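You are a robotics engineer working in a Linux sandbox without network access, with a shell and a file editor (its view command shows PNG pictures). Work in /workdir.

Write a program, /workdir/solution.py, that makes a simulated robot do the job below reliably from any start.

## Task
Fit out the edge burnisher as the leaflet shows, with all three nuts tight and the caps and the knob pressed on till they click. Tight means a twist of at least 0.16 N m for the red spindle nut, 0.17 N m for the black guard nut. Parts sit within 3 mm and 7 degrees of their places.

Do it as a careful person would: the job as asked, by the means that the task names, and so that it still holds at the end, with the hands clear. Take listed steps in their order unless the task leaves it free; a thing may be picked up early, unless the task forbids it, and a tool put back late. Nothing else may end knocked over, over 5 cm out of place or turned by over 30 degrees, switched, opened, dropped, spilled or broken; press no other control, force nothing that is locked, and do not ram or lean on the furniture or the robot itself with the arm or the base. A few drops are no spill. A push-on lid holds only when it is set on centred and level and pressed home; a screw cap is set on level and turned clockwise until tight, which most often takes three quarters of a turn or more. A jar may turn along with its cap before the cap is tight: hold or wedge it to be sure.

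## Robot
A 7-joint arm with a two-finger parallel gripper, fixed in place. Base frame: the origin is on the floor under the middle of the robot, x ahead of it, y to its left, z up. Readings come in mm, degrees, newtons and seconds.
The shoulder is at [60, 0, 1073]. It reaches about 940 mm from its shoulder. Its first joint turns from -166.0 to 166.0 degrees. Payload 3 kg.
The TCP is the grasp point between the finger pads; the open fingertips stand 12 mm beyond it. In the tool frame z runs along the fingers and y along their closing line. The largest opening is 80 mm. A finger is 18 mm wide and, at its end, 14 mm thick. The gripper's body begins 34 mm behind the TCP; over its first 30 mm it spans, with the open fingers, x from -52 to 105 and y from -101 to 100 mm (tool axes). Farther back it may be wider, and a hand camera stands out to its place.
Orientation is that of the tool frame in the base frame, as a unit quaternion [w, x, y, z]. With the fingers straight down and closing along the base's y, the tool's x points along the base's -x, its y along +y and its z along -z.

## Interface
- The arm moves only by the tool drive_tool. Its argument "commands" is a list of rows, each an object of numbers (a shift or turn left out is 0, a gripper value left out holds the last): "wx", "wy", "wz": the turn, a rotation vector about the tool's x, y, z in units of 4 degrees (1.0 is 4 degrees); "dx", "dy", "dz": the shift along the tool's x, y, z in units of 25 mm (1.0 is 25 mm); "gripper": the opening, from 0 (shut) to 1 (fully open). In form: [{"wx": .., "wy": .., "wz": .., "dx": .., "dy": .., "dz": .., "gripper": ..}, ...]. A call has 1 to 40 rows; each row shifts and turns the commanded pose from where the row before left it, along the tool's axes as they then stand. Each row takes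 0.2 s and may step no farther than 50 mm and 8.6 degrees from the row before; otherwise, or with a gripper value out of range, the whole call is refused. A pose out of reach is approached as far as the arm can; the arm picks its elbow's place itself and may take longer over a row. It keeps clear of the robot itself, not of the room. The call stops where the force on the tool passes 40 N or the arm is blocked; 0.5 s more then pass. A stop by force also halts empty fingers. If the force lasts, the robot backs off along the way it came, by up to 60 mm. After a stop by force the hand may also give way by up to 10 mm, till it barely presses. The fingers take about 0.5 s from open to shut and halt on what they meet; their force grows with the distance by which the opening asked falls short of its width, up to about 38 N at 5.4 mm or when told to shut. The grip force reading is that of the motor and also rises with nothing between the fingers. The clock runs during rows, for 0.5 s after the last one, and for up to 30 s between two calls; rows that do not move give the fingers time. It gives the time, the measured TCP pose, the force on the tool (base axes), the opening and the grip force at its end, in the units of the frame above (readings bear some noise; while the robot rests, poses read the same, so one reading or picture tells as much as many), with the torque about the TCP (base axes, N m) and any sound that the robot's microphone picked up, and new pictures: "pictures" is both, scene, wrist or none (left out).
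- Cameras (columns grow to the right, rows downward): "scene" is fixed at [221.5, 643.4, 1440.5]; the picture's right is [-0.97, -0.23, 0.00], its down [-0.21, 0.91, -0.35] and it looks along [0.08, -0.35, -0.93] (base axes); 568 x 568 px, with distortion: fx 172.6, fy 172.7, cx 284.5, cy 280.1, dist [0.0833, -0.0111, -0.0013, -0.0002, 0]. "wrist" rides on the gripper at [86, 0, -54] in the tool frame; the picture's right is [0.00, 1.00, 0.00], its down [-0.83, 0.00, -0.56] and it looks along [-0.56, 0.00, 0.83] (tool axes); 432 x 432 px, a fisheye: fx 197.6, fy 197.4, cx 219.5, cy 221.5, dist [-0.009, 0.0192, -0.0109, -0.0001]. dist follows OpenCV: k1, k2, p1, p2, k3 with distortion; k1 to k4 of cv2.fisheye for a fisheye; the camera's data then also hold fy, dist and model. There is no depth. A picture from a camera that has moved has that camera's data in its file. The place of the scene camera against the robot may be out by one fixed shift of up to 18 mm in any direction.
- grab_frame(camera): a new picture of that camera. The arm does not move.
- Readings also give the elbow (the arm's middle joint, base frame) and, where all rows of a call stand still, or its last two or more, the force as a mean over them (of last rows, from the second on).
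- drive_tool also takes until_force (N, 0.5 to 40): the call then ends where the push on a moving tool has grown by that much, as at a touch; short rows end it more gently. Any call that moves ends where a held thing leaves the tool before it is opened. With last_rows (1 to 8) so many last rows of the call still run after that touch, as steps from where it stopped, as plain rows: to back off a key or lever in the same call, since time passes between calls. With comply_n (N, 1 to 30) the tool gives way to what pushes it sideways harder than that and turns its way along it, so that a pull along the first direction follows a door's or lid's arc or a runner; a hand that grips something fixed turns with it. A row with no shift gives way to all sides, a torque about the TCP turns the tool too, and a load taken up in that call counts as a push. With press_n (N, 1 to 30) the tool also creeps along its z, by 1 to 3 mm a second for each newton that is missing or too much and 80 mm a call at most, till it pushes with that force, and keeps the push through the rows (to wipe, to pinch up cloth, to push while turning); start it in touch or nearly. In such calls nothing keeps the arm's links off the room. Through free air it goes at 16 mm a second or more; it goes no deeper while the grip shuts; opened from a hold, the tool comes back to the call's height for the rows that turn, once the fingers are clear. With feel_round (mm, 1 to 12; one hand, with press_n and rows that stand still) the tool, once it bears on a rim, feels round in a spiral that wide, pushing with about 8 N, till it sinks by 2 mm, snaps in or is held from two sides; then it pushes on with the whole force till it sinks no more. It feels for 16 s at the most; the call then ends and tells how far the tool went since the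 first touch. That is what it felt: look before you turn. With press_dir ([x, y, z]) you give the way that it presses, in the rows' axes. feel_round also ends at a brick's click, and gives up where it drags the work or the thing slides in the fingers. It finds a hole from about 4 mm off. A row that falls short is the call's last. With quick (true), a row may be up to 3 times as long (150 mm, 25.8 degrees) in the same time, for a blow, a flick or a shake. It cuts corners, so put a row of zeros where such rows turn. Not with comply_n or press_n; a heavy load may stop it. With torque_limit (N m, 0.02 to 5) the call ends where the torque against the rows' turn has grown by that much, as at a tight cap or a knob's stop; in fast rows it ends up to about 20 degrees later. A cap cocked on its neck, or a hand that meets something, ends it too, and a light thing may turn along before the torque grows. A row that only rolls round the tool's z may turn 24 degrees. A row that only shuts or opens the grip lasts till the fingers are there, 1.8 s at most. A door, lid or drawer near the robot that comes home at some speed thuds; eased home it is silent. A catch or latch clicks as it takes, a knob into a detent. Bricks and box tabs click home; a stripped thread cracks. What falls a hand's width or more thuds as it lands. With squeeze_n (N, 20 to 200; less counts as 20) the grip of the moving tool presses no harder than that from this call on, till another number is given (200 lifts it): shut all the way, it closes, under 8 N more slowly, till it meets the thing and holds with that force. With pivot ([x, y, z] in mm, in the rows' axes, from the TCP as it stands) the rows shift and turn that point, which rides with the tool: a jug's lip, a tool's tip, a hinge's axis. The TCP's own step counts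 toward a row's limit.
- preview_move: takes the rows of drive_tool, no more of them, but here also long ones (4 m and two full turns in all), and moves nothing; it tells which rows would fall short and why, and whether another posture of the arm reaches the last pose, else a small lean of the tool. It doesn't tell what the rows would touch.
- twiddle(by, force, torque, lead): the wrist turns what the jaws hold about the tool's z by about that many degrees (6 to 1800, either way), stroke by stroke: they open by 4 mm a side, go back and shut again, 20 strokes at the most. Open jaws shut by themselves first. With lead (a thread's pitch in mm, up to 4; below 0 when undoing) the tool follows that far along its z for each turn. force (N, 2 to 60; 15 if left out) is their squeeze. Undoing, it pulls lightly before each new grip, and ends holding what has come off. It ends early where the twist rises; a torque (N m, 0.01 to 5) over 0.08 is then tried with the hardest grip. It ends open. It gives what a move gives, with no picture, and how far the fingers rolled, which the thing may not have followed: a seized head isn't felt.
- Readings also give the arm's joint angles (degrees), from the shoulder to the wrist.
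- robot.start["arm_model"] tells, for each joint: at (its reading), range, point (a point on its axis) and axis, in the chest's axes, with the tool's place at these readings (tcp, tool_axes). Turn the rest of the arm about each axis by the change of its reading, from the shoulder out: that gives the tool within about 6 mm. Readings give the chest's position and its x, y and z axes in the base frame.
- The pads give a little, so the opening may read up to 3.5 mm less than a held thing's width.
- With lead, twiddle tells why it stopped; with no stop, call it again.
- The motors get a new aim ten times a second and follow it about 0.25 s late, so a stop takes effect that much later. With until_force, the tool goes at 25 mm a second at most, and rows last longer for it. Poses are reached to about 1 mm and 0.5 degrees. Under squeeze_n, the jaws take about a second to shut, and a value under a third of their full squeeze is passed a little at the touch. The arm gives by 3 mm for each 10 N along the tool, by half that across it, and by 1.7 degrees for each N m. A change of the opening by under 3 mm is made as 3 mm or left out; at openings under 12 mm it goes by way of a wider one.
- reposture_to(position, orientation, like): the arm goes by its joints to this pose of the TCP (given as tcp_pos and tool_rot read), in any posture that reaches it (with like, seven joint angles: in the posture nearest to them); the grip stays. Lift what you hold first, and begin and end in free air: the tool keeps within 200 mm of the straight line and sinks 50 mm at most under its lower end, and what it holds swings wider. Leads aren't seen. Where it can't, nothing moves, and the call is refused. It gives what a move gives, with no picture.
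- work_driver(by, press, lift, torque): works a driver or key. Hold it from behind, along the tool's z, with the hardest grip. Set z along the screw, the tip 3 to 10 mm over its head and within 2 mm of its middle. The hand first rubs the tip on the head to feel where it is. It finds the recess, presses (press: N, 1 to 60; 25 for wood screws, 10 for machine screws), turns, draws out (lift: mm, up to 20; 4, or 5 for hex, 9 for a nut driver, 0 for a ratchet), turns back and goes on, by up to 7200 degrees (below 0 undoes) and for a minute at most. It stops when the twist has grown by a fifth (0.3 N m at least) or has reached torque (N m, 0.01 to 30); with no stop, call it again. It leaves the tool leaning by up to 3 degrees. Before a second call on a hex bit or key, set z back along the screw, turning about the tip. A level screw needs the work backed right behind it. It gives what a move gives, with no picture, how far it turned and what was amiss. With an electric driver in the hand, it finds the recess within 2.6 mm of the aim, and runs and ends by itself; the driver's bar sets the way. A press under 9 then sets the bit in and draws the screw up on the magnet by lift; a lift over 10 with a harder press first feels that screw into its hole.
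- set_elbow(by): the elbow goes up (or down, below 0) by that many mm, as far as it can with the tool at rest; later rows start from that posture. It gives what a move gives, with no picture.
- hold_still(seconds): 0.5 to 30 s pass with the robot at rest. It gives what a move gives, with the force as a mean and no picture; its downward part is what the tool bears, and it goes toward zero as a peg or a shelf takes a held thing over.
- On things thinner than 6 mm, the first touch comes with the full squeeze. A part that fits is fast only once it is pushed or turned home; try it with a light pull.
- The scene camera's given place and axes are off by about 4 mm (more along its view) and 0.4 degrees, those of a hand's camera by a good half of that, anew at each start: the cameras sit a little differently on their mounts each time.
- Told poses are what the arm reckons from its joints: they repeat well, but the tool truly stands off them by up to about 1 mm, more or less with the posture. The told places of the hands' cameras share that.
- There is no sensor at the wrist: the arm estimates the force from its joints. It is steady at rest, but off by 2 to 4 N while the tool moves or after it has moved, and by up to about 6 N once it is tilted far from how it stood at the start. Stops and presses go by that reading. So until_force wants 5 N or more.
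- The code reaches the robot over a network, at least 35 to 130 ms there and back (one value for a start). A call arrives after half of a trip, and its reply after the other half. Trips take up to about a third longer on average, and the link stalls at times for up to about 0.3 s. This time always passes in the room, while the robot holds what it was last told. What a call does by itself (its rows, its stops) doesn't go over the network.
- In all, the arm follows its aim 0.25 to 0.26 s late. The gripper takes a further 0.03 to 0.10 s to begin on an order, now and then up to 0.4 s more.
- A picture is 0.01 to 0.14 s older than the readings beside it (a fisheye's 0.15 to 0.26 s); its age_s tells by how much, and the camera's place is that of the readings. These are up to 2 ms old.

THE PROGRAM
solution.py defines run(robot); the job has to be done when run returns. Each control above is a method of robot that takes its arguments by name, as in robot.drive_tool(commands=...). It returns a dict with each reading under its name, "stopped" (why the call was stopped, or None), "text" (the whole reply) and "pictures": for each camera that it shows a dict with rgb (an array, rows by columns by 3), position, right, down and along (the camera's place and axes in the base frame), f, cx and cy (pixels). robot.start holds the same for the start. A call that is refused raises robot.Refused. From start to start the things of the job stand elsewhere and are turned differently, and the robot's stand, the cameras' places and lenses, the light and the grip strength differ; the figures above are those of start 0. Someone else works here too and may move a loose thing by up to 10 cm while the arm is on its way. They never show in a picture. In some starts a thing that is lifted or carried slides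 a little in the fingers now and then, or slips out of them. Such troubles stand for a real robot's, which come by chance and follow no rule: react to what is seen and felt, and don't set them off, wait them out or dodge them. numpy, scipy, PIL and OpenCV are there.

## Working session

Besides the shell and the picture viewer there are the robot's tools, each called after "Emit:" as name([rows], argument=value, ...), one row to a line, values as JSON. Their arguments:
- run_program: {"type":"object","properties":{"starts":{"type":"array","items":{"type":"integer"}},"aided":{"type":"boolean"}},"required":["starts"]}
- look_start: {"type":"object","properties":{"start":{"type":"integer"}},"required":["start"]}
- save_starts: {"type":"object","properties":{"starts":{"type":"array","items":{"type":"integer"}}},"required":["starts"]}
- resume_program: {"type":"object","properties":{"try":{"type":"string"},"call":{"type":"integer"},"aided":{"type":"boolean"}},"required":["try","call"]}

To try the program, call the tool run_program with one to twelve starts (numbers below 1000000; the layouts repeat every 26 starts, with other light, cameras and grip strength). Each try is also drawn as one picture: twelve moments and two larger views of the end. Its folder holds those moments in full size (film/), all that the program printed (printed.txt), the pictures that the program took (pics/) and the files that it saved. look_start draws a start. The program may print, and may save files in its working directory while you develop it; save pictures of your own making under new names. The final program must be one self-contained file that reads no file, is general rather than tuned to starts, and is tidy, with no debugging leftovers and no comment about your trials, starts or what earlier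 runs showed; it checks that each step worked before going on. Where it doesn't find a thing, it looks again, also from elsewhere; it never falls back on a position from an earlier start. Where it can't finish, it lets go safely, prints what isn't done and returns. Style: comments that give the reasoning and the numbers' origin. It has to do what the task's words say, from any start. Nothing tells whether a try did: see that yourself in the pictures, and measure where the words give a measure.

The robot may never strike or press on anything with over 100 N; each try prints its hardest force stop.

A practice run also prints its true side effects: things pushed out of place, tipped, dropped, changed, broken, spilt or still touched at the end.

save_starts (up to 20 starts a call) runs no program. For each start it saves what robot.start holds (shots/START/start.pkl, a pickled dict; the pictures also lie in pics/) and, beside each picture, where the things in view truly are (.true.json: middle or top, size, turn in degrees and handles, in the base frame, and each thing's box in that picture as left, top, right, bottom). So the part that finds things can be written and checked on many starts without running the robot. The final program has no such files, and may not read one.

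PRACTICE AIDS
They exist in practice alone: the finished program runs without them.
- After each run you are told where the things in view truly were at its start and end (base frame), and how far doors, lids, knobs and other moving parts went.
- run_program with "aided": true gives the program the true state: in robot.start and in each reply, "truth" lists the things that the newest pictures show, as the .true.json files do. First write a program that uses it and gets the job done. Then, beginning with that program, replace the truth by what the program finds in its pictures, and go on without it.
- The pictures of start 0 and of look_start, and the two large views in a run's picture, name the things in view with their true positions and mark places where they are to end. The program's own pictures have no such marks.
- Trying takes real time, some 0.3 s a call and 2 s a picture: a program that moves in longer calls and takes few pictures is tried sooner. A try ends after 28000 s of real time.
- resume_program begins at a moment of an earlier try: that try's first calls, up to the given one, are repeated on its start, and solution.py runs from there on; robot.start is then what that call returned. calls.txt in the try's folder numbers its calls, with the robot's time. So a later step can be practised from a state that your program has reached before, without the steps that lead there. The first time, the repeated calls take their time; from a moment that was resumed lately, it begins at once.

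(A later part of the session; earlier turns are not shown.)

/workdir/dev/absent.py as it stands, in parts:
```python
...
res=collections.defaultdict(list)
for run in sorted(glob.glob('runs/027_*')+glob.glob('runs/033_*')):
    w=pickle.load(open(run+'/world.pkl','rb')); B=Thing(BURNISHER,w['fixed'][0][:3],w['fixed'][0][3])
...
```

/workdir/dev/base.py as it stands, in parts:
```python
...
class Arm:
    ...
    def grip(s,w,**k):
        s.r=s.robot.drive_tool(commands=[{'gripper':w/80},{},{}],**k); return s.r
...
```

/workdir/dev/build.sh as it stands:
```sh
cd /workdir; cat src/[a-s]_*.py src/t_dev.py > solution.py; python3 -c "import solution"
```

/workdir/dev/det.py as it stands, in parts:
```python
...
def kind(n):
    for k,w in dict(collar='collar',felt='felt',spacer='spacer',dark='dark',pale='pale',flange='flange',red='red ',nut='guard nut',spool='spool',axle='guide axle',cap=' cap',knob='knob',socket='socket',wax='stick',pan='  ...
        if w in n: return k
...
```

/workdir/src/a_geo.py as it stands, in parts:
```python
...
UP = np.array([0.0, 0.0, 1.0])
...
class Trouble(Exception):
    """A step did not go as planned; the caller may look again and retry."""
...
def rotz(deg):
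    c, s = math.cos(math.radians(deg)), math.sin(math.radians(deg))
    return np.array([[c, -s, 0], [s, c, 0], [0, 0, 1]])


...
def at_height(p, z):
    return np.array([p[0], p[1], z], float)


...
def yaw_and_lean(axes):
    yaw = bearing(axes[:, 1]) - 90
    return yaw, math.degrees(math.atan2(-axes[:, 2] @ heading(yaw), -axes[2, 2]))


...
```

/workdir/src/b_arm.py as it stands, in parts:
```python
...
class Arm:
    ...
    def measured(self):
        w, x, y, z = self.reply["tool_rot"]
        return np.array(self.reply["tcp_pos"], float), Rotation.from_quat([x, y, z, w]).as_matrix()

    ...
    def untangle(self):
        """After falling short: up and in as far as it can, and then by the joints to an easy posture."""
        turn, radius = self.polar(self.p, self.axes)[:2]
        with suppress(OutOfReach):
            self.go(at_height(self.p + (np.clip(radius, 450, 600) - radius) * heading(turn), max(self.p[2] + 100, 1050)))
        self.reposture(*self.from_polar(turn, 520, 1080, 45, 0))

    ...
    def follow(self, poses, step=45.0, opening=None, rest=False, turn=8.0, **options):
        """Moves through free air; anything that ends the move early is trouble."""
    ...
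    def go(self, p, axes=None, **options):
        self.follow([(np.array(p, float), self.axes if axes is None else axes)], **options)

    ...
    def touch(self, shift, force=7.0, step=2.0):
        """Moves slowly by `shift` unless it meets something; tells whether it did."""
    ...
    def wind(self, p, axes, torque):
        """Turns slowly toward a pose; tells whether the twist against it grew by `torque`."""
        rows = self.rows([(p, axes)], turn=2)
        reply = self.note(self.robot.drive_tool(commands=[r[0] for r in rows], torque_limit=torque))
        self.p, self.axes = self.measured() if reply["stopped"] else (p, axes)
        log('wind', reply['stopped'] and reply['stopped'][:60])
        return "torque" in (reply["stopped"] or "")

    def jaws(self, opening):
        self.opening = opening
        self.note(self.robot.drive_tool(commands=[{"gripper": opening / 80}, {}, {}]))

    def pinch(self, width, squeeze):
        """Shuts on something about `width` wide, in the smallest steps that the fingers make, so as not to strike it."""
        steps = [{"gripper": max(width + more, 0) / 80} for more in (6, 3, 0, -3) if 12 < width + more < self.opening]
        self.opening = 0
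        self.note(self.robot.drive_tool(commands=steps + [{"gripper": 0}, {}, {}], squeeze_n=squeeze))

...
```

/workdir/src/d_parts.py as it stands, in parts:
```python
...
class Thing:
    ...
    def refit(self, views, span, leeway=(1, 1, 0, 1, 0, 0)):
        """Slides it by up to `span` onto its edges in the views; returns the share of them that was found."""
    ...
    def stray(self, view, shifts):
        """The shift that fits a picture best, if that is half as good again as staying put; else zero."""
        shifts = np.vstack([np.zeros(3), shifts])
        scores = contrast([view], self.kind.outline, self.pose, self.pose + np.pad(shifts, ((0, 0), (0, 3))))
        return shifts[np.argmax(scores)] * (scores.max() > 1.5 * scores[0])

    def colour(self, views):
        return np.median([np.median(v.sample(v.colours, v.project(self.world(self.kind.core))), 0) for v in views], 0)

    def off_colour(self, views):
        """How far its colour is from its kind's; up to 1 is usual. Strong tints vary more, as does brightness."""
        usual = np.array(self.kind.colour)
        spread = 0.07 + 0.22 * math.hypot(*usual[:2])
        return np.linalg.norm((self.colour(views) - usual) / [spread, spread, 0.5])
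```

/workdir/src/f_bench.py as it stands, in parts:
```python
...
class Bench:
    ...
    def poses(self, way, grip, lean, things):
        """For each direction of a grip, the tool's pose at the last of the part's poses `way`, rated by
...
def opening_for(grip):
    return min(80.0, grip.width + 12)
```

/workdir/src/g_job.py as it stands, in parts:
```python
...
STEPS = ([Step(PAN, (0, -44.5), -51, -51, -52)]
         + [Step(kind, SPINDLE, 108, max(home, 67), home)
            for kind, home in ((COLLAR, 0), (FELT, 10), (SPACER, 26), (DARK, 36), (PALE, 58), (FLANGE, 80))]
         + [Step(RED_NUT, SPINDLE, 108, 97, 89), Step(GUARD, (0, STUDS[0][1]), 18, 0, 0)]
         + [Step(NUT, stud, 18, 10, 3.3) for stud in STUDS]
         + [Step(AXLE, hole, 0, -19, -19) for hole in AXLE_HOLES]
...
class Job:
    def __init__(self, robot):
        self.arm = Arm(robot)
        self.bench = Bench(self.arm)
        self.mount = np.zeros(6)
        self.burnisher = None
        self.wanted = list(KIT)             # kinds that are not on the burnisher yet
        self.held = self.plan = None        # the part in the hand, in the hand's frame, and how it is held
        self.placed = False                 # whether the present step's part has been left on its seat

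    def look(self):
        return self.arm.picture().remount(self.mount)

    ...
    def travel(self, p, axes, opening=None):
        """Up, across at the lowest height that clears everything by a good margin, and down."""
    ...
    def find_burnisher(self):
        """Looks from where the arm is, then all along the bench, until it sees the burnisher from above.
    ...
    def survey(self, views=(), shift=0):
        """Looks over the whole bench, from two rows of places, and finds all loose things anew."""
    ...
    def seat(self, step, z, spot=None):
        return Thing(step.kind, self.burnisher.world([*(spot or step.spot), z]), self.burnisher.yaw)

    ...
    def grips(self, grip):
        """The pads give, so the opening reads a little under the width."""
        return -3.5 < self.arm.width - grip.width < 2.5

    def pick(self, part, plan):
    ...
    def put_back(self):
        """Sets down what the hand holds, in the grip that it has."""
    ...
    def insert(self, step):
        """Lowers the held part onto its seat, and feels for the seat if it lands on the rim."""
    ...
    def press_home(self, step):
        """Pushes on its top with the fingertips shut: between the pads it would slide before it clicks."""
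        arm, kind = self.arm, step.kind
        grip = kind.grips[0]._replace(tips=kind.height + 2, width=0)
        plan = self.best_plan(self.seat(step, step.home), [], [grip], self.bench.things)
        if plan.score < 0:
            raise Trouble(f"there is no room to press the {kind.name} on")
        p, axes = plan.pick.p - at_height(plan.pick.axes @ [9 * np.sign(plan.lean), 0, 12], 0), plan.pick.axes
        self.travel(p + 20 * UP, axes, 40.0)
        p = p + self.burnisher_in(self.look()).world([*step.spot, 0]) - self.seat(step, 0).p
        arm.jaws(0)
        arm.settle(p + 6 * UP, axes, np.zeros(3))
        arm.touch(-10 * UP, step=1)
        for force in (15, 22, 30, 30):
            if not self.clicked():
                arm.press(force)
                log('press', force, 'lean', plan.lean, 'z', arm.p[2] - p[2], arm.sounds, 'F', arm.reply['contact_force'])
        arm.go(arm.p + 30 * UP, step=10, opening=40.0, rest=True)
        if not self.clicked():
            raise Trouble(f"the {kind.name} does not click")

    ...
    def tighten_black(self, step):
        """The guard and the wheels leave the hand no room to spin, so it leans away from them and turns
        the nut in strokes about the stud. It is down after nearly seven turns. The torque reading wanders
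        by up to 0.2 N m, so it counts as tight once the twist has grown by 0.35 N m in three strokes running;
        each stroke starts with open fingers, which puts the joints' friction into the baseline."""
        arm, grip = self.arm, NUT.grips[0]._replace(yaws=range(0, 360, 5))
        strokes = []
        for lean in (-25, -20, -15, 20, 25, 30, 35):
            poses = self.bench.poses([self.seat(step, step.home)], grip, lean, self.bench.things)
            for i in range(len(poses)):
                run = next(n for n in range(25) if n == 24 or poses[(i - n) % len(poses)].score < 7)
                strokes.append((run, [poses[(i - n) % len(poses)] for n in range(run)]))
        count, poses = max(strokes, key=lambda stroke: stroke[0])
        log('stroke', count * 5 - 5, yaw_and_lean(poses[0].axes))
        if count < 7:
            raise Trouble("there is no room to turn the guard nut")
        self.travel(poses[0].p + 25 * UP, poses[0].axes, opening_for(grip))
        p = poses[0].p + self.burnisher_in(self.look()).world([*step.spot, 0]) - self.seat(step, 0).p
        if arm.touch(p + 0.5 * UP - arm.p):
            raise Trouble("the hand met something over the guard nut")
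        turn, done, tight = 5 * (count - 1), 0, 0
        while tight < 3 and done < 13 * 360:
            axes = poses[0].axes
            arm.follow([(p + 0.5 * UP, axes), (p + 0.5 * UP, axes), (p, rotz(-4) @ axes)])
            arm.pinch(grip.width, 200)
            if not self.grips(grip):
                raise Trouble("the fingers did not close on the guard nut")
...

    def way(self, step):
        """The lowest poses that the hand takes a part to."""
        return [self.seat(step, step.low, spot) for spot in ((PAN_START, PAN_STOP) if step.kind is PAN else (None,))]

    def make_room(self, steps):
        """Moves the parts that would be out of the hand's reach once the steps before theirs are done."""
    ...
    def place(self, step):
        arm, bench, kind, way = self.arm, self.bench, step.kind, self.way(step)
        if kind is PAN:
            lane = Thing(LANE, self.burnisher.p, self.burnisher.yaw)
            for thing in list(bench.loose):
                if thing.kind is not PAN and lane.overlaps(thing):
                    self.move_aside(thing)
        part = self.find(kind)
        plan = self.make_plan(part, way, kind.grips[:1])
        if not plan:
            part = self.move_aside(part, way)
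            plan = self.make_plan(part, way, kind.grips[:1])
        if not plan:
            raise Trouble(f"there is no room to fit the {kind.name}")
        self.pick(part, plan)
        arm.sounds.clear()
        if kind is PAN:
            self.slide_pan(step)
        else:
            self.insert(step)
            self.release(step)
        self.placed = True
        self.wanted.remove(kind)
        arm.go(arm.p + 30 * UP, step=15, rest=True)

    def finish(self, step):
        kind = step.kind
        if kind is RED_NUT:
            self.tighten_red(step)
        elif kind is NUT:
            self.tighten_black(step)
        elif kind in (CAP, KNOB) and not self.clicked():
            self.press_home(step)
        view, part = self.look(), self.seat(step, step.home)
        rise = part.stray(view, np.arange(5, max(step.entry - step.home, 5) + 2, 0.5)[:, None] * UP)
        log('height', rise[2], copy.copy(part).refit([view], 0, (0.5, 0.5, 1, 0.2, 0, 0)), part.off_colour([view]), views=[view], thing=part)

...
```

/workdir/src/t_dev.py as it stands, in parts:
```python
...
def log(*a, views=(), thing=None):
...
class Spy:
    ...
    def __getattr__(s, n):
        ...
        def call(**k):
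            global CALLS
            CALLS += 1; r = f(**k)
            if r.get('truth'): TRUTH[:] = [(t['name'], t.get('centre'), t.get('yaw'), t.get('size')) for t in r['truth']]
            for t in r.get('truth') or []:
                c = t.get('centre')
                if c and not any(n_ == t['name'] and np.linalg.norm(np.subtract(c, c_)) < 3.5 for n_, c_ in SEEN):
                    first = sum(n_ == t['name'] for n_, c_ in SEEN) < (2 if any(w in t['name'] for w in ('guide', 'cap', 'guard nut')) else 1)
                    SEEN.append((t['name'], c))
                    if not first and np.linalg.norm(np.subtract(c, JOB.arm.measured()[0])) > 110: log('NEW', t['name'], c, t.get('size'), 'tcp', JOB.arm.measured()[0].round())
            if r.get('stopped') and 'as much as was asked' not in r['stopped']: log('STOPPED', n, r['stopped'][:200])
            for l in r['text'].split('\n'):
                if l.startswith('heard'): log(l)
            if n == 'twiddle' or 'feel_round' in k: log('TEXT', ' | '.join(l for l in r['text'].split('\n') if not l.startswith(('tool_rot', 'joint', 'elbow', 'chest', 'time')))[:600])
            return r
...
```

```bash
cd /workdir; sed -i "s/glob.glob('runs\/027_\*')+glob.glob('runs\/033_\*')/glob.glob('runs\/033_*')/" dev/absent.py; dev/py dev/absent.py
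```

```text
axle cap       absent n=180 share [0.   0.02 0.09 0.16] colour [2.79 3.07 3.13 3.46]
axle cap       THERE  n= 10 share [0.28 0.58 0.67 0.76] colour [0.48 0.5  0.74 0.89]
dark wheel     absent n= 11 share [0.07 0.15 0.19 0.21] colour [2.74 2.75 2.82 3.12]
dark wheel     THERE  n= 12 share [0.37 0.57 0.63 0.69] colour [0.61 0.73 0.87 0.99]
drive collar   THERE  n= 12 share [0.33 0.41 0.51 0.56] colour [0.33 0.38 0.47 0.59]
felt wheel     absent n= 12 share [0.02 0.04 0.07 0.09] colour [2.24 2.47 2.56 2.69]
felt wheel     THERE  n= 12 share [0.6  0.72 0.79 0.8 ] colour [0.81 0.87 0.92 0.99]
guard          absent n= 50 share [0.04 0.11 0.14 0.16] colour [3.59 3.68 3.93 4.01]
guard          THERE  n= 12 share [0.34 0.43 0.48 0.68] colour [0.09 0.28 4.48 4.75]
guard nut      absent n=191 share [0.02 0.13 0.22 0.32] colour [ 0.3   1.27  2.63 10.93]
guard nut      THERE  n= 12 share [0.34 0.55 0.66 0.69] colour [0.21 0.39 0.74 1.23]
guide axle     absent n=176 share [0.   0.06 0.22 0.41] colour [0.97 2.1  2.5  3.12]
guide axle     THERE  n= 10 share [0.28 0.35 0.52 0.53] colour [0.61 0.71 0.81 1.28]
guide spool    absent n=185 share [0.   0.02 0.09 0.17] colour [0.79 2.04 2.48 2.94]
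guide spool    THERE  n= 10 share [0.4  0.54 0.58 0.6 ] colour [0.12 0.2  0.34 0.71]
pale wheel     absent n= 12 share [0.03 0.08 0.11 0.14] colour [1.83 1.84 2.   2.23]
pale wheel     THERE  n= 12 share [0.4  0.58 0.69 0.72] colour [0.13 0.14 0.35 0.81]
spacer         absent n= 12 share [0.05 0.13 0.15 0.19] colour [3.56 3.57 3.62 3.66]
spacer         THERE  n= 12 share [0.31 0.63 0.73 0.76] colour [0.42 0.5  0.69 0.94]
speed knob     absent n=112 share [0.   0.01 0.04 0.2 ] colour [1.22 1.95 2.07 9.16]
speed knob     THERE  n=  5 share [0.16 0.17 0.21 0.23] colour [0.08 0.08 0.18 0.24]
spindle nut    absent n= 12 share [0.07 0.1  0.16 0.18] colour [3.85 3.9  3.97 4.1 ]
spindle nut    THERE  n= 12 share [0.43 0.58 0.65 0.66] colour [0.27 0.44 0.52 0.74]
top flange     absent n= 12 share [0.07 0.11 0.14 0.14] colour [3.62 3.84 4.   4.27]
top flange     THERE  n= 12 share [0.44 0.62 0.67 0.7 ] colour [0.62 0.71 0.91 1.09]
wax socket     absent n= 30 share [0.07 0.13 0.19 0.43] colour [1.01 1.39 4.07 4.27]
wax socket     THERE  n=  5 share [0.41 0.49 0.51 0.53] colour [1.61 1.62 1.7  1.92]
wax stick      absent n=  5 share [0.11 0.11 0.13 0.13] colour [1.06 1.07 1.11 1.37]
wax stick      THERE  n=  5 share [0.16 0.42 0.44 0.45] colour [0.38 0.42 0.49 0.62]
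```

```bash
cd /workdir; python3 - <<'EOF'
import re
s=open('src/g_job.py').read()
def rep(a,b):
    global s
    assert s.count(a)==1,(s.count(a),a)
    s=s.replace(a,b)
rep("plan.pick.axes @ [9 * np.sign(plan.lean), 0, 12], 0), plan.pick.axes","plan.pick.axes @ [-9 * np.sign(plan.lean), 0, 12], 0), plan.pick.axes")
rep("""        arm.go(arm.p + 30 * UP, step=10, opening=40.0, rest=True)
""","""        arm.go(arm.p + 30 * UP, step=10)
        arm.jaws(40.0)
""")
rep("NUT.grips[0]._replace(yaws=range(0, 360, 5))","NUT.grips[0]._replace(yaws=range(0, 360, 5), tips=4.5)")
a=s.index("        if arm.touch(p + 0.5 * UP - arm.p):"); b=s.index("    def way(self, step):")
s=s[:a]+'''        if arm.touch(p - arm.p):
            raise Trouble("the hand met something over the guard nut")
        axes, turn, done, stops = poses[0].axes, 5 * (count - 1), 0, 0
        hist = ''
        while stops < 3 and done < 13 * 360:
            arm.follow([(p, axes), (p, rotz(-4) @ axes)], rest=True)
            arm.pinch(grip.width, 200)
            if not self.grips(grip):
                raise Trouble("the fingers did not close on the guard nut")
            hit = arm.wind(p, rotz(-min(40, turn)) @ axes, 0.3 if done > 5 * 360 else (0.2, 0.3)[len(hist) % 2])
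            hist += '-S'[hit]
            if done > 5 * 360:
                stops = stops + 1 if hit else max(stops - 1, 0)
            if not stops:
                arm.follow([(p, rotz(-turn) @ axes)])
            arm.jaws(opening_for(grip) - 3)
            done += turn - 4
        log('turns', done / 360, hist, 'z', arm.measured()[0][2] - p[2])
        arm.go(arm.p + 25 * UP, step=15, rest=True)
        if stops < 3:
            raise Trouble("the guard nut does not come tight")

'''+s[b:]
a=s.index("        view, part = self.look(), self.seat(step, step.home)")
s=s[:a]+'''        if kind is not PAN and not self.seated(step):
            raise Trouble(f"the {kind.name} is not seen on its seat")

    def seated(self, step):
        """Whether a picture shows the part at home: no higher up, and by its edges or at least its colour."""
        view, part = self.look(), self.seat(step, step.home)
        rise = part.stray(view, np.arange(5, max(step.entry - step.home, 5) + 2, 0.5)[:, None] * UP)
        share = part.refit([view], 0, (0.5, 0.5, 1, 0.2, 0, 0))
        log('height', rise[2], share, part.off_colour([view]), views=[view], thing=part)
        return not rise.any() and share > (0.05 if part.off_colour([view]) < 1 else 0.22)

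    def free_hand(self):
        """Sets down what the hand still holds, or else opens it and lifts it; tells which it was."""
        arm = self.arm
        if self.held:
            arm.jaws(0)
        if self.held and arm.width > 1.5:
            arm.go(arm.p + 15 * UP, step=15)
            return self.put_back()
        self.held = None
        arm.jaws(min(80, max(arm.opening, arm.width + 10)))
        arm.go(arm.p + 30 * UP, step=15)
        return None

    def recover(self, step, trouble):
        if isinstance(trouble, OutOfReach):
            self.arm.untangle()
        if self.free_hand() or self.placed or self.bench.spots is None:
            return
        self.survey()
        missing = Counter(self.wanted) - Counter(thing.kind for thing in self.bench.loose)
        log('resurvey', [k.name for k in missing] or '')
        if missing[step.kind] and self.over_seat:      # it may have dropped just where it belongs
            self.travel(self.over_seat.p + 30 * UP, self.over_seat.axes, opening_for(step.kind.grips[0]))
            if self.seated(step):
                self.placed = True
                self.wanted.remove(step.kind)

    def do(self, steps):
        """Does the first of the steps, starting over from a fresh look after any trouble."""
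        step, trouble, self.placed, self.over_seat = steps[0], None, False, None
        for _ in range(6):
            try:
                log('==', step.kind.name)
                fresh = trouble or self.bench.spots is None
                if trouble:
                    self.recover(step, trouble)
                if self.bench.spots is None:
                    self.survey(self.find_burnisher())
                    log('found', len(self.bench.loose), 'mount', self.mount)
                if not self.placed:
                    if fresh:
                        self.make_room(steps)
                    self.place(step)
                self.finish(step)
                return self.bench.fixed.append(self.seat(step, step.home))
            except Trouble as new:
                trouble = new
                log(f"TROUBLE {step.kind.name}: {trouble}", 'at', self.arm.p, yaw_and_lean(self.arm.axes), self.arm.reply['joint angles'])
        raise trouble

    def run(self):
        steps = list(STEPS)
        try:
            while steps:
                self.do(steps)
                steps.pop(0)
        except (Trouble, self.arm.robot.Refused) as trouble:
            print(f"Stopped: {trouble}. Not done: " + ", ".join(step.kind.name for step in steps))
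            with suppress(Trouble):
                self.free_hand()
        with suppress(Trouble):
            self.arm.go(at_height(self.arm.p, max(self.arm.p[2], 1000)))
'''
rep("""        self.placed = False                 # whether the present step's part has been left on its seat
""","""        self.over_seat = None               # the hand's pose at the present step's seat, once it has got there
        self.placed = False                 # whether that step's part has been left on its seat
""")
rep("""        else:
            self.insert(step)
""","""        else:
            self.over_seat = plan.place
            self.insert(step)
""")
open('src/g_job.py','w').write(s)
s=open('src/b_arm.py').read()
rep("        log('wind', reply['stopped'] and reply['stopped'][:60])\n","")
open('src/b_arm.py','w').write(s)
s=open('src/t_dev.py').read()
rep("and 'as much as was asked' not in r['stopped']","and 'as much as was asked' not in r['stopped'] and 'amount asked' not in r['stopped']")
open('src/t_dev.py','w').write(s)
EOF
sh dev/build.sh
```

```text
(no output)
```

Emit:
run_program(starts=[26,27,28,30,31,33,34,19,36,38,39,40], aided=true)

```text
start 26: the program ran to its end; ended at 2171 s after 1062 calls; force stops 0; side effects: none; picture: runs/036_start26/film.png
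truly, at the start (base frame, mm): steel drive collar middle [521.0, 209.0, 745.0], turned -31.0 degrees; white felt wheel middle [315.0, 477.0, 748.0], turned 31.0 degrees; dark wide-groove wheel middle [400.0, 409.0, 751.0], turned 95.0 degrees; pale three-groove wheel middle [213.0, 500.0, 751.0], turned -117.0 degrees; black top flange middle [380.0, 313.0, 744.0], turned 64.0 degrees; grey dust pan middle [442.0, 687.0, 757.0], turned -47.0 degrees; yellow guard middle [776.0, 376.0, 786.0], turned -41.0 degrees; steel guide axle middle [867.0, 169.0, 773.0], turned -64.0 degrees; white guide spool middle [634.0, 589.0, 756.0], turned -153.0 degrees; steel guide axle middle [642.0, 18.0, 773.0], turned -50.0 degrees; white guide spool middle [595.0, 252.0, 756.0], turned -173.0 degrees; brass wax socket middle [708.0, 20.0, 758.0], turned 76.0 degrees; orange wax stick middle [672.0, 188.0, 766.0], turned 105.0 degrees; red spindle nut middle [300.0, 573.0, 747.0], turned 13.0 degrees; blue axle cap middle [410.0, 276.0, 746.0], turned 175.0 degrees; black guard nut middle [864.0, 77.0, 747.0], turned -113.0 degrees
truly, at the end (base frame, mm): white felt wheel middle [532.0, 462.0, 818.0], turned 50.0 degrees; dark wide-groove wheel middle [533.0, 462.0, 847.0], turned 95.0 degrees; pale three-groove wheel middle [532.0, 462.0, 869.0], turned -147.0 degrees; black top flange middle [532.0, 462.0, 884.0], turned 65.0 degrees; grey dust pan middle [499.0, 430.0, 765.0], turned -45.0 degrees; yellow guard middle [568.0, 497.0, 846.0], turned -45.0 degrees; white guide spool middle [446.0, 481.0, 824.0], turned -41.0 degrees; white guide spool middle [552.0, 375.0, 824.0], turned -113.0 degrees; brass wax socket middle [443.0, 547.0, 798.0], turned 140.0 degrees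; orange wax stick middle [443.0, 546.0, 810.0], turned 145.0 degrees; red spindle nut middle [532.0, 462.0, 897.0], turned -13.0 degrees; blue axle cap middle [552.0, 375.0, 847.0], turned 175.0 degrees; black guard nut middle [520.0, 545.0, 811.0], turned 112.0 degrees; blue axle cap middle [446.0, 481.0, 847.0], turned 165.0 degrees; black guard nut middle [616.0, 449.0, 811.0], turned 129.0 degrees; grey speed knob middle [618.0, 372.0, 809.0], turned -98.0 degrees

start 27: the program ran to its end; ended at 1824 s after 848 calls; force stops 0; side effects: none; picture: runs/036_start27/film.png
truly, at the start (base frame, mm): steel drive collar middle [453.0, 457.0, 745.0], turned -9.0 degrees; white felt wheel middle [387.0, 357.0, 748.0], turned 62.0 degrees; brass wheel spacer middle [414.0, 635.0, 745.0], turned 96.0 degrees; dark wide-groove wheel middle [379.0, 559.0, 751.0], turned -151.0 degrees; pale three-groove wheel middle [428.0, 767.0, 751.0], turned -160.0 degrees; black top flange middle [645.0, 430.0, 744.0], turned 49.0 degrees; grey dust pan middle [528.0, 624.0, 757.0], turned -12.0 degrees; yellow guard middle [733.0, -17.0, 786.0], turned -127.0 degrees; steel guide axle middle [340.0, 275.0, 773.0], turned 93.0 degrees; white guide spool middle [603.0, -161.0, 756.0], turned 15.0 degrees; steel guide axle middle [471.0, -116.0, 773.0], turned -104.0 degrees; white guide spool middle [432.0, 50.0, 756.0], turned -121.0 degrees; brass wax socket middle [626.0, -76.0, 758.0], turned 126.0 degrees; orange wax stick middle [341.0, 77.0, 766.0], turned 45.0 degrees; red spindle nut middle [700.0, 577.0, 747.0], turned 95.0 degrees; blue axle cap middle [615.0, 47.0, 746.0], turned -43.0 degrees
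truly, at the end (base frame, mm): white felt wheel middle [553.0, 250.0, 818.0], turned 97.0 degrees; dark wide-groove wheel middle [553.0, 250.0, 847.0], turned 169.0 degrees; pale three-groove wheel middle [553.0, 251.0, 869.0], turned 25.0 degrees; black top flange middle [553.0, 250.0, 884.0], turned 29.0 degrees; grey dust pan middle [506.0, 251.0, 765.0], turned -90.0 degrees; yellow guard middle [603.0, 251.0, 846.0], turned -90.0 degrees; white guide spool middle [506.0, 326.0, 824.0], turned 65.0 degrees; white guide spool middle [506.0, 175.0, 824.0], turned -81.0 degrees; brass wax socket middle [550.0, 374.0, 798.0], turned 156.0 degrees; orange wax stick middle [551.0, 374.0, 810.0], turned 65.0 degrees; red spindle nut middle [553.0, 250.0, 897.0], turned -50.0 degrees; blue axle cap middle [506.0, 325.0, 847.0], turned 108.0 degrees; black guard nut middle [603.0, 318.0, 812.0], turned 67.0 degrees; blue axle cap middle [506.0, 176.0, 847.0], turned -157.0 degrees; black guard nut middle [603.0, 182.0, 811.0], turned -35.0 degrees; grey speed knob middle [550.0, 126.0, 809.0], turned 142.0 degrees

start 28: the program ran to its end; ended at 1865 s after 877 calls; force stops 0; side effects: none; picture: runs/036_start28/film.png
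truly, at the start (base frame, mm): steel drive collar middle [345.0, -49.0, 745.0], turned -72.0 degrees; white felt wheel middle [379.0, 338.0, 748.0], turned 145.0 degrees; brass wheel spacer middle [380.0, 28.0, 745.0], turned 26.0 degrees; dark wide-groove wheel middle [340.0, 452.0, 751.0], turned 45.0 degrees; pale three-groove wheel middle [365.0, 582.0, 751.0], turned 147.0 degrees; black top flange middle [613.0, 277.0, 744.0], turned 82.0 degrees; grey dust pan middle [498.0, 423.0, 757.0], turned 153.0 degrees; yellow guard middle [609.0, -162.0, 786.0], turned 52.0 degrees; steel guide axle middle [680.0, 52.0, 773.0], turned -15.0 degrees; white guide spool middle [482.0, -456.0, 756.0], turned 6.0 degrees; steel guide axle middle [304.0, 96.0, 773.0], turned -74.0 degrees; white guide spool middle [540.0, -382.0, 756.0], turned 11.0 degrees; brass wax socket middle [329.0, 169.0, 758.0], turned -31.0 degrees; orange wax stick middle [292.0, -326.0, 766.0], turned 13.0 degrees; red spindle nut middle [385.0, 127.0, 747.0], turned -43.0 degrees; blue axle cap middle [396.0, -102.0, 746.0], turned -82.0 degrees
truly, at the end (base frame, mm): white felt wheel middle [503.0, 100.0, 818.0], turned 110.0 degrees; dark wide-groove wheel middle [503.0, 101.0, 847.0], turned 5.0 degrees; pale three-groove wheel middle [503.0, 100.0, 869.0], turned 95.0 degrees; black top flange middle [503.0, 100.0, 884.0], turned 141.0 degrees; grey dust pan middle [456.0, 99.0, 765.0], turned -90.0 degrees; yellow guard middle [553.0, 100.0, 846.0], turned -90.0 degrees; white guide spool middle [456.0, 175.0, 824.0], turned 86.0 degrees; white guide spool middle [456.0, 26.0, 824.0], turned 90.0 degrees; brass wax socket middle [500.0, 224.0, 798.0], turned -21.0 degrees;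 orange wax stick middle [500.0, 224.0, 810.0], turned 93.0 degrees; red spindle nut middle [503.0, 100.0, 897.0], turned -163.0 degrees; blue axle cap middle [456.0, 175.0, 847.0], turned -22.0 degrees; black guard nut middle [553.0, 168.0, 811.0], turned 81.0 degrees; blue axle cap middle [456.0, 25.0, 847.0], turned -2.0 degrees; black guard nut middle [553.0, 32.0, 811.0], turned 91.0 degrees; grey speed knob middle [500.0, -24.0, 809.0], turned 122.0 degrees

start 30: the program ran to its end; ended at 1795 s after 847 calls; force stops 0; side effects: none; picture: runs/036_start30/film.png
truly, at the start (base frame, mm): steel drive collar middle [468.0, 160.0, 745.0], turned -151.0 degrees; white felt wheel middle [460.0, 370.0, 748.0], turned 122.0 degrees; brass wheel spacer middle [515.0, 484.0, 745.0], turned 173.0 degrees; dark wide-groove wheel middle [646.0, 342.0, 751.0], turned 169.0 degrees; pale three-groove wheel middle [560.0, 333.0, 751.0], turned 27.0 degrees; black top flange middle [464.0, -18.0, 744.0], turned 124.0 degrees; grey dust pan middle [736.0, 458.0, 757.0], turned -73.0 degrees; yellow guard middle [756.0, -199.0, 786.0], turned 173.0 degrees; steel guide axle middle [397.0, -357.0, 773.0], turned 135.0 degrees; white guide spool middle [767.0, 86.0, 756.0], turned 48.0 degrees; steel guide axle middle [548.0, -257.0, 773.0], turned 150.0 degrees; white guide spool middle [726.0, -71.0, 756.0], turned 125.0 degrees; brass wax socket middle [419.0, 231.0, 758.0], turned 57.0 degrees; orange wax stick middle [556.0, -385.0, 766.0], turned 43.0 degrees; red spindle nut middle [784.0, 301.0, 747.0], turned 84.0 degrees; black guard nut middle [775.0, -135.0, 747.0], turned -135.0 degrees
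truly, at the end (base frame, mm): white felt wheel middle [603.0, 100.0, 818.0], turned 90.0 degrees; dark wide-groove wheel middle [603.0, 100.0, 847.0], turned 169.0 degrees; pale three-groove wheel middle [603.0, 100.0, 869.0], turned 138.0 degrees; black top flange middle [603.0, 100.0, 884.0], turned -177.0 degrees; grey dust pan middle [556.0, 101.0, 765.0], turned -90.0 degrees; yellow guard middle [654.0, 100.0, 846.0], turned -90.0 degrees; white guide spool middle [556.0, 175.0, 824.0], turned 117.0 degrees; white guide spool middle [556.0, 25.0, 824.0], turned -155.0 degrees; brass wax socket middle [600.0, 224.0, 798.0], turned 46.0 degrees; orange wax stick middle [600.0, 224.0, 810.0], turned 103.0 degrees; red spindle nut middle [603.0, 100.0, 897.0], turned 105.0 degrees; blue axle cap middle [556.0, 175.0, 847.0], turned -169.0 degrees; black guard nut middle [653.0, 168.0, 811.0], turned 36.0 degrees; blue axle cap middle [556.0, 25.0, 847.0], turned -90.0 degrees; black guard nut middle [653.0, 32.0, 811.0], turned -28.0 degrees; grey speed knob middle [600.0, -24.0, 809.0], turned -12.0 degrees

start 31: the program ran to its end; ended at 1849 s after 906 calls; force stops 0; side effects: none; picture: runs/036_start31/film.png
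truly, at the start (base frame, mm): steel drive collar middle [275.0, 364.0, 745.0], turned 161.0 degrees; white felt wheel middle [299.0, 511.0, 748.0], turned 144.0 degrees; brass wheel spacer middle [144.0, 641.0, 745.0], turned 16.0 degrees; dark wide-groove wheel middle [555.0, 544.0, 751.0], turned -8.0 degrees; pale three-groove wheel middle [268.0, 832.0, 751.0], turned -24.0 degrees; black top flange middle [323.0, 429.0, 744.0], turned -1.0 degrees; grey dust pan middle [376.0, 696.0, 757.0], turned 96.0 degrees; yellow guard middle [829.0, 150.0, 786.0], turned 129.0 degrees; steel guide axle middle [622.0, 498.0, 773.0], turned 147.0 degrees; white guide spool middle [375.0, 250.0, 756.0], turned 43.0 degrees; steel guide axle middle [571.0, 245.0, 773.0], turned 20.0 degrees; white guide spool middle [663.0, 467.0, 756.0], turned 67.0 degrees; brass wax socket middle [335.0, 566.0, 758.0], turned -131.0 degrees; orange wax stick middle [701.0, 110.0, 766.0], turned -100.0 degrees; red spindle nut middle [203.0, 543.0, 747.0], turned -48.0 degrees; blue axle cap middle [633.0, 52.0, 746.0], turned 128.0 degrees
truly, at the end (base frame, mm): white felt wheel middle [497.0, 426.0, 818.0], turned 49.0 degrees; dark wide-groove wheel middle [497.0, 426.0, 847.0], turned 24.0 degrees; pale three-groove wheel middle [497.0, 426.0, 869.0], turned 165.0 degrees; black top flange middle [497.0, 426.0, 884.0], turned -111.0 degrees; grey dust pan middle [464.0, 394.0, 765.0], turned -45.0 degrees; yellow guard middle [532.0, 462.0, 846.0], turned -45.0 degrees; white guide spool middle [517.0, 340.0, 824.0], turned 94.0 degrees; white guide spool middle [411.0, 447.0, 824.0], turned 16.0 degrees; brass wax socket middle [407.0, 511.0, 798.0], turned -130.0 degrees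; orange wax stick middle [407.0, 512.0, 810.0], turned -49.0 degrees; red spindle nut middle [497.0, 426.0, 897.0], turned -81.0 degrees; blue axle cap middle [517.0, 340.0, 847.0], turned 158.0 degrees; black guard nut middle [581.0, 414.0, 811.0], turned -19.0 degrees; blue axle cap middle [411.0, 446.0, 847.0], turned 17.0 degrees; black guard nut middle [484.0, 510.0, 811.0], turned -49.0 degrees; grey speed knob middle [583.0, 337.0, 809.0], turned -13.0 degrees

start 33: the program ran to its end; ended at 2122 s after 1079 calls; force stops 0; side effects: none; picture: runs/036_start33/film.png
truly, at the start (base frame, mm): steel drive collar middle [462.0, 241.0, 745.0], turned 5.0 degrees; white felt wheel middle [40.0, 717.0, 748.0], turned 162.0 degrees; brass wheel spacer middle [179.0, 472.0, 745.0], turned -117.0 degrees; dark wide-groove wheel middle [450.0, 699.0, 751.0], turned -92.0 degrees; pale three-groove wheel middle [140.0, 697.0, 751.0], turned 169.0 degrees; black top flange middle [343.0, 726.0, 744.0], turned 94.0 degrees; grey dust pan middle [202.0, 553.0, 757.0], turned 42.0 degrees; yellow guard middle [690.0, 441.0, 786.0], turned 163.0 degrees; steel guide axle middle [600.0, 225.0, 780.0], turned -152.0 degrees; white guide spool middle [568.0, 143.0, 756.0], turned 77.0 degrees; steel guide axle middle [833.0, 317.0, 773.0], turned -15.0 degrees; white guide spool middle [502.0, 287.0, 756.0], turned -56.0 degrees; brass wax socket middle [257.0, 382.0, 758.0], turned -59.0 degrees; orange wax stick middle [691.0, 310.0, 766.0], turned -54.0 degrees; red spindle nut middle [567.0, 541.0, 747.0], turned 68.0 degrees; blue axle cap middle [770.0, 164.0, 746.0], turned 170.0 degrees
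truly, at the end (base frame, mm): white felt wheel middle [462.0, 462.0, 818.0], turned 115.0 degrees; dark wide-groove wheel middle [462.0, 462.0, 847.0], turned -67.0 degrees; pale three-groove wheel middle [462.0, 462.0, 869.0], turned -10.0 degrees; black top flange middle [462.0, 462.0, 884.0], turned 74.0 degrees; grey dust pan middle [429.0, 429.0, 765.0], turned -45.0 degrees; yellow guard middle [498.0, 496.0, 846.0], turned -45.0 degrees; white guide spool middle [375.0, 481.0, 824.0], turned -3.0 degrees; white guide spool middle [482.0, 375.0, 824.0], turned 5.0 degrees; brass wax socket middle [372.0, 548.0, 798.0], turned -58.0 degrees; orange wax stick middle [728.0, 305.0, 750.0], turned -101.0 degrees; red spindle nut middle [462.0, 462.0, 897.0], turned 100.0 degrees; blue axle cap middle [375.0, 482.0, 847.0], turned -120.0 degrees; black guard nut middle [449.0, 545.0, 811.0], turned 6.0 degrees; blue axle cap middle [482.0, 375.0, 847.0], turned 135.0 degrees; black guard nut middle [545.0, 449.0, 811.0], turned 44.0 degrees; grey speed knob middle [547.0, 372.0, 809.0], turned -54.0 degrees

start 34: the program ran to its end; ended at 1844 s after 901 calls; force stops 0; side effects: none; picture: runs/036_start34/film.png
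truly, at the start (base frame, mm): steel drive collar middle [56.0, 486.0, 745.0], turned -146.0 degrees; white felt wheel middle [-1.0, 624.0, 748.0], turned 162.0 degrees; dark wide-groove wheel middle [150.0, 633.0, 751.0], turned 65.0 degrees; pale three-groove wheel middle [238.0, 506.0, 751.0], turned -19.0 degrees; black top flange middle [280.0, 335.0, 744.0], turned -138.0 degrees; grey dust pan middle [384.0, 668.0, 757.0], turned 33.0 degrees; yellow guard middle [711.0, -27.0, 786.0], turned -56.0 degrees; steel guide axle middle [346.0, 336.0, 773.0], turned 77.0 degrees; white guide spool middle [615.0, 454.0, 756.0], turned 28.0 degrees; steel guide axle middle [789.0, 264.0, 773.0], turned -135.0 degrees; white guide spool middle [363.0, 253.0, 756.0], turned 38.0 degrees; brass wax socket middle [703.0, 260.0, 758.0], turned -151.0 degrees; orange wax stick middle [607.0, 306.0, 766.0], turned -21.0 degrees; red spindle nut middle [232.0, 404.0, 747.0], turned -149.0 degrees; blue axle cap middle [801.0, 191.0, 746.0], turned 151.0 degrees; black guard nut middle [596.0, -37.0, 747.0], turned 87.0 degrees
truly, at the end (base frame, mm): white felt wheel middle [462.0, 391.0, 818.0], turned 102.0 degrees; dark wide-groove wheel middle [462.0, 391.0, 847.0], turned 26.0 degrees; pale three-groove wheel middle [462.0, 391.0, 869.0], turned 67.0 degrees; black top flange middle [462.0, 391.0, 884.0], turned -128.0 degrees; grey dust pan middle [428.0, 359.0, 765.0], turned -45.0 degrees; yellow guard middle [497.0, 427.0, 846.0], turned -45.0 degrees; white guide spool middle [376.0, 411.0, 824.0], turned -51.0 degrees; white guide spool middle [482.0, 305.0, 824.0], turned 99.0 degrees; brass wax socket middle [372.0, 477.0, 798.0], turned -108.0 degrees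; orange wax stick middle [371.0, 478.0, 810.0], turned -51.0 degrees; red spindle nut middle [462.0, 391.0, 897.0], turned 156.0 degrees; blue axle cap middle [376.0, 411.0, 847.0], turned -138.0 degrees; black guard nut middle [449.0, 474.0, 811.0], turned 156.0 degrees; blue axle cap middle [482.0, 305.0, 847.0], turned -44.0 degrees; black guard nut middle [545.0, 378.0, 811.0], turned -37.0 degrees; grey speed knob middle [547.0, 301.0, 809.0], turned -156.0 degrees

start 19: the program ran to its end; ended at 1901 s after 907 calls; force stops 0; side effects: none; picture: runs/036_start19/film.png
truly, at the start (base frame, mm): steel drive collar middle [42.0, 663.0, 745.0], turned -179.0 degrees; white felt wheel middle [89.0, 558.0, 748.0], turned 53.0 degrees; brass wheel spacer middle [135.0, 615.0, 745.0], turned -40.0 degrees; dark wide-groove wheel middle [474.0, 581.0, 751.0], turned -81.0 degrees; pale three-groove wheel middle [35.0, 793.0, 751.0], turned -11.0 degrees; black top flange middle [166.0, 470.0, 744.0], turned 81.0 degrees; grey dust pan middle [190.0, 700.0, 757.0], turned 92.0 degrees; yellow guard middle [590.0, 357.0, 786.0], turned -38.0 degrees; steel guide axle middle [689.0, 432.0, 773.0], turned 148.0 degrees; white guide spool middle [516.0, 251.0, 756.0], turned -129.0 degrees; steel guide axle middle [707.0, 367.0, 773.0], turned 0.0 degrees; white guide spool middle [532.0, 74.0, 756.0], turned -110.0 degrees; brass wax socket middle [285.0, 417.0, 758.0], turned -124.0 degrees; orange wax stick middle [326.0, 352.0, 766.0], turned 29.0 degrees; red spindle nut middle [223.0, 404.0, 747.0], turned -129.0 degrees; blue axle cap middle [573.0, 212.0, 746.0], turned 126.0 degrees
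truly, at the end (base frame, mm): white felt wheel middle [356.0, 497.0, 818.0], turned 47.0 degrees; dark wide-groove wheel middle [356.0, 497.0, 847.0], turned -20.0 degrees; pale three-groove wheel middle [356.0, 497.0, 869.0], turned -141.0 degrees; black top flange middle [356.0, 497.0, 884.0], turned 120.0 degrees; grey dust pan middle [323.0, 464.0, 765.0], turned -45.0 degrees; yellow guard middle [391.0, 533.0, 846.0], turned -45.0 degrees; white guide spool middle [269.0, 517.0, 824.0], turned -49.0 degrees; white guide spool middle [376.0, 411.0, 824.0], turned -30.0 degrees; brass wax socket middle [266.0, 583.0, 798.0], turned -65.0 degrees; orange wax stick middle [266.0, 582.0, 810.0], turned 59.0 degrees; red spindle nut middle [356.0, 497.0, 897.0], turned -58.0 degrees; blue axle cap middle [376.0, 411.0, 847.0], turned 157.0 degrees; black guard nut middle [439.0, 484.0, 811.0], turned -65.0 degrees; blue axle cap middle [269.0, 517.0, 847.0], turned -157.0 degrees; black guard nut middle [343.0, 581.0, 811.0], turned -166.0 degrees; grey speed knob middle [441.0, 407.0, 809.0], turned -104.0 degrees

start 36: the program ran to its end; ended at 2161 s after 1059 calls; force stops 0; side effects: none; picture: runs/036_start36/film.png
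truly, at the start (base frame, mm): steel drive collar middle [315.0, 636.0, 745.0], turned -115.0 degrees; white felt wheel middle [8.0, 759.0, 748.0], turned -104.0 degrees; brass wheel spacer middle [201.0, 605.0, 745.0], turned -178.0 degrees; dark wide-groove wheel middle [462.0, 358.0, 751.0], turned -155.0 degrees; pale three-groove wheel middle [380.0, 753.0, 751.0], turned 9.0 degrees; black top flange middle [105.0, 718.0, 744.0], turned -166.0 degrees; grey dust pan middle [247.0, 783.0, 757.0], turned -38.0 degrees; yellow guard middle [884.0, 332.0, 786.0], turned 97.0 degrees; steel guide axle middle [776.0, 267.0, 773.0], turned -146.0 degrees; white guide spool middle [538.0, 158.0, 756.0], turned -90.0 degrees; steel guide axle middle [675.0, 170.0, 773.0], turned 41.0 degrees; white guide spool middle [732.0, 330.0, 756.0], turned 29.0 degrees; brass wax socket middle [598.0, 268.0, 758.0], turned -159.0 degrees; orange wax stick middle [780.0, 13.0, 766.0], turned -150.0 degrees; red spindle nut middle [178.0, 546.0, 747.0], turned 108.0 degrees; blue axle cap middle [398.0, 306.0, 746.0], turned 80.0 degrees
truly, at the end (base frame, mm): white felt wheel middle [497.0, 497.0, 818.0], turned 127.0 degrees; dark wide-groove wheel middle [497.0, 497.0, 847.0], turned -90.0 degrees; pale three-groove wheel middle [497.0, 497.0, 869.0], turned -140.0 degrees; black top flange middle [497.0, 497.0, 884.0], turned 151.0 degrees; grey dust pan middle [464.0, 464.0, 765.0], turned -45.0 degrees; yellow guard middle [532.0, 532.0, 846.0], turned -45.0 degrees; white guide spool middle [517.0, 411.0, 824.0], turned -19.0 degrees; white guide spool middle [411.0, 517.0, 824.0], turned -51.0 degrees; brass wax socket middle [407.0, 583.0, 798.0], turned -129.0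 degrees; orange wax stick middle [408.0, 583.0, 810.0], turned -90.0 degrees; red spindle nut middle [497.0, 497.0, 897.0], turned 84.0 degrees; blue axle cap middle [517.0, 411.0, 847.0], turned 80.0 degrees; black guard nut middle [581.0, 484.0, 811.0], turned 130.0 degrees; blue axle cap middle [411.0, 517.0, 847.0], turned 145.0 degrees; black guard nut middle [484.0, 581.0, 811.0], turned -16.0 degrees; grey speed knob middle [583.0, 407.0, 809.0], turned 89.0 degrees

start 38: the program ran to its end; ended at 1966 s after 967 calls; force stops 0; side effects: none; picture: runs/036_start38/film.png
truly, at the start (base frame, mm): steel drive collar middle [581.0, 297.0, 745.0], turned -147.0 degrees; white felt wheel middle [578.0, 148.0, 748.0], turned 92.0 degrees; brass wheel spacer middle [509.0, 281.0, 745.0], turned 136.0 degrees; dark wide-groove wheel middle [747.0, 162.0, 751.0], turned 84.0 degrees; pale three-groove wheel middle [661.0, 394.0, 751.0], turned -59.0 degrees; black top flange middle [542.0, 219.0, 744.0], turned 140.0 degrees; grey dust pan middle [771.0, 253.0, 757.0], turned 93.0 degrees; yellow guard middle [607.0, -512.0, 786.0], turned -23.0 degrees; steel guide axle middle [774.0, -297.0, 773.0], turned -92.0 degrees; white guide spool middle [487.0, -155.0, 756.0], turned -7.0 degrees; steel guide axle middle [514.0, -388.0, 773.0], turned -64.0 degrees; white guide spool middle [746.0, -236.0, 756.0], turned 33.0 degrees; brass wax socket middle [565.0, -54.0, 758.0], turned -8.0 degrees; orange wax stick middle [640.0, -251.0, 766.0], turned 160.0 degrees; red spindle nut middle [819.0, 28.0, 747.0], turned -57.0 degrees; blue axle cap middle [595.0, -185.0, 746.0], turned -44.0 degrees
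truly, at the end (base frame, mm): white felt wheel middle [703.0, -50.0, 818.0], turned 64.0 degrees; dark wide-groove wheel middle [703.0, -50.0, 847.0], turned 64.0 degrees; pale three-groove wheel middle [703.0, -50.0, 869.0], turned -99.0 degrees; black top flange middle [703.0, -50.0, 884.0], turned 111.0 degrees; grey dust pan middle [656.0, -50.0, 765.0], turned -90.0 degrees; yellow guard middle [753.0, -49.0, 846.0], turned -90.0 degrees; white guide spool middle [656.0, -125.0, 824.0], turned 54.0 degrees; white guide spool middle [656.0, 25.0, 824.0], turned -168.0 degrees; brass wax socket middle [700.0, 74.0, 798.0], turned 8.0 degrees; orange wax stick middle [700.0, 74.0, 810.0], turned 170.0 degrees; red spindle nut middle [703.0, -50.0, 897.0], turned -2.0 degrees; blue axle cap middle [656.0, -125.0, 847.0], turned -43.0 degrees; black guard nut middle [753.0, -118.0, 811.0], turned 30.0 degrees; blue axle cap middle [656.0, 25.0, 847.0], turned -24.0 degrees; black guard nut middle [753.0, 18.0, 811.0], turned -153.0 degrees; grey speed knob middle [700.0, -174.0, 809.0], turned -92.0 degrees

start 39: the program ran to its end; ended at 2735 s after 1370 calls; force stops 0; side effects: none; picture: runs/036_start39/film.png
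truly, at the start (base frame, mm): steel drive collar middle [393.0, 386.0, 745.0], turned -39.0 degrees; white felt wheel middle [395.0, 682.0, 748.0], turned -58.0 degrees; brass wheel spacer middle [344.0, 496.0, 745.0], turned 126.0 degrees; dark wide-groove wheel middle [103.0, 715.0, 751.0], turned -63.0 degrees; pale three-groove wheel middle [175.0, 828.0, 751.0], turned 128.0 degrees; black top flange middle [300.0, 536.0, 744.0], turned 50.0 degrees; grey dust pan middle [186.0, 601.0, 757.0], turned 179.0 degrees; yellow guard middle [820.0, 462.0, 786.0], turned -139.0 degrees; steel guide axle middle [780.0, 306.0, 773.0], turned 130.0 degrees; white guide spool middle [432.0, 345.0, 756.0], turned -107.0 degrees; steel guide axle middle [544.0, 332.0, 773.0], turned 173.0 degrees; white guide spool middle [643.0, 95.0, 756.0], turned -143.0 degrees; brass wax socket middle [578.0, 185.0, 758.0], turned -154.0 degrees; orange wax stick middle [649.0, 235.0, 766.0], turned -173.0 degrees; red spindle nut middle [320.0, 399.0, 747.0], turned 168.0 degrees; blue axle cap middle [674.0, 27.0, 746.0], turned -78.0 degrees
truly, at the end (base frame, mm): white felt wheel middle [497.0, 498.0, 818.0], turned -69.0 degrees; dark wide-groove wheel middle [497.0, 497.0, 847.0], turned -104.0 degrees; pale three-groove wheel middle [497.0, 498.0, 869.0], turned 155.0 degrees; black top flange middle [497.0, 497.0, 884.0], turned -10.0 degrees; grey dust pan middle [464.0, 464.0, 765.0], turned -45.0 degrees; yellow guard middle [533.0, 533.0, 846.0], turned -45.0 degrees; white guide spool middle [517.0, 411.0, 824.0], turned -27.0 degrees; white guide spool middle [411.0, 517.0, 824.0], turned 147.0 degrees; brass wax socket middle [537.0, 223.0, 754.0], turned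 -138.0 degrees; orange wax stick middle [649.0, 235.0, 766.0], turned -173.0 degrees; red spindle nut middle [497.0, 497.0, 897.0], turned -180.0 degrees; blue axle cap middle [517.0, 411.0, 847.0], turned -38.0 degrees; black guard nut middle [484.0, 581.0, 811.0], turned 168.0 degrees; blue axle cap middle [411.0, 517.0, 847.0], turned -110.0 degrees; black guard nut middle [581.0, 484.0, 811.0], turned -88.0 degrees; grey speed knob middle [583.0, 407.0, 809.0], turned -52.0 degrees
Stopped: the hand met something over the wax socket. Not done: wax socket, wax stick

start 40: the program ran to its end; ended at 2014 s after 960 calls; force stops 0; side effects: none; picture: runs/036_start40/film.png
truly, at the start (base frame, mm): steel drive collar middle [351.0, 266.0, 745.0], turned 180.0 degrees; white felt wheel middle [422.0, 483.0, 748.0], turned -167.0 degrees; brass wheel spacer middle [540.0, 627.0, 745.0], turned 150.0 degrees; dark wide-groove wheel middle [407.0, 398.0, 751.0], turned 88.0 degrees; pale three-groove wheel middle [393.0, 600.0, 751.0], turned 10.0 degrees; black top flange middle [599.0, 586.0, 744.0], turned 30.0 degrees; grey dust pan middle [414.0, 781.0, 757.0], turned -120.0 degrees; yellow guard middle [659.0, -104.0, 786.0], turned 57.0 degrees; steel guide axle middle [666.0, 233.0, 773.0], turned 114.0 degrees; white guide spool middle [467.0, -28.0, 756.0], turned 18.0 degrees; steel guide axle middle [382.0, 199.0, 773.0], turned 154.0 degrees; white guide spool middle [531.0, -61.0, 756.0], turned 138.0 degrees; brass wax socket middle [685.0, 113.0, 758.0], turned -85.0 degrees; orange wax stick middle [417.0, -61.0, 766.0], turned 29.0 degrees; red spindle nut middle [409.0, 316.0, 747.0], turned -159.0 degrees;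 blue axle cap middle [598.0, 62.0, 746.0], turned -25.0 degrees
truly, at the end (base frame, mm): white felt wheel middle [553.0, 350.0, 818.0], turned 133.0 degrees; dark wide-groove wheel middle [553.0, 350.0, 847.0], turned 149.0 degrees; pale three-groove wheel middle [553.0, 350.0, 869.0], turned -21.0 degrees; black top flange middle [553.0, 350.0, 884.0], turned -120.0 degrees; grey dust pan middle [506.0, 351.0, 765.0], turned -90.0 degrees; yellow guard middle [603.0, 350.0, 846.0], turned -90.0 degrees; white guide spool middle [506.0, 276.0, 824.0], turned 67.0 degrees; white guide spool middle [506.0, 425.0, 824.0], turned -142.0 degrees; brass wax socket middle [550.0, 474.0, 798.0], turned -78.0 degrees; orange wax stick middle [550.0, 474.0, 810.0], turned 58.0 degrees; red spindle nut middle [553.0, 350.0, 897.0], turned -95.0 degrees; blue axle cap middle [506.0, 425.0, 847.0], turned 55.0 degrees; black guard nut middle [603.0, 418.0, 811.0], turned 64.0 degrees; blue axle cap middle [506.0, 275.0, 847.0], turned 17.0 degrees; black guard nut middle [603.0, 282.0, 811.0], turned -74.0 degrees; grey speed knob middle [550.0, 226.0, 809.0], turned -110.0 degrees
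```

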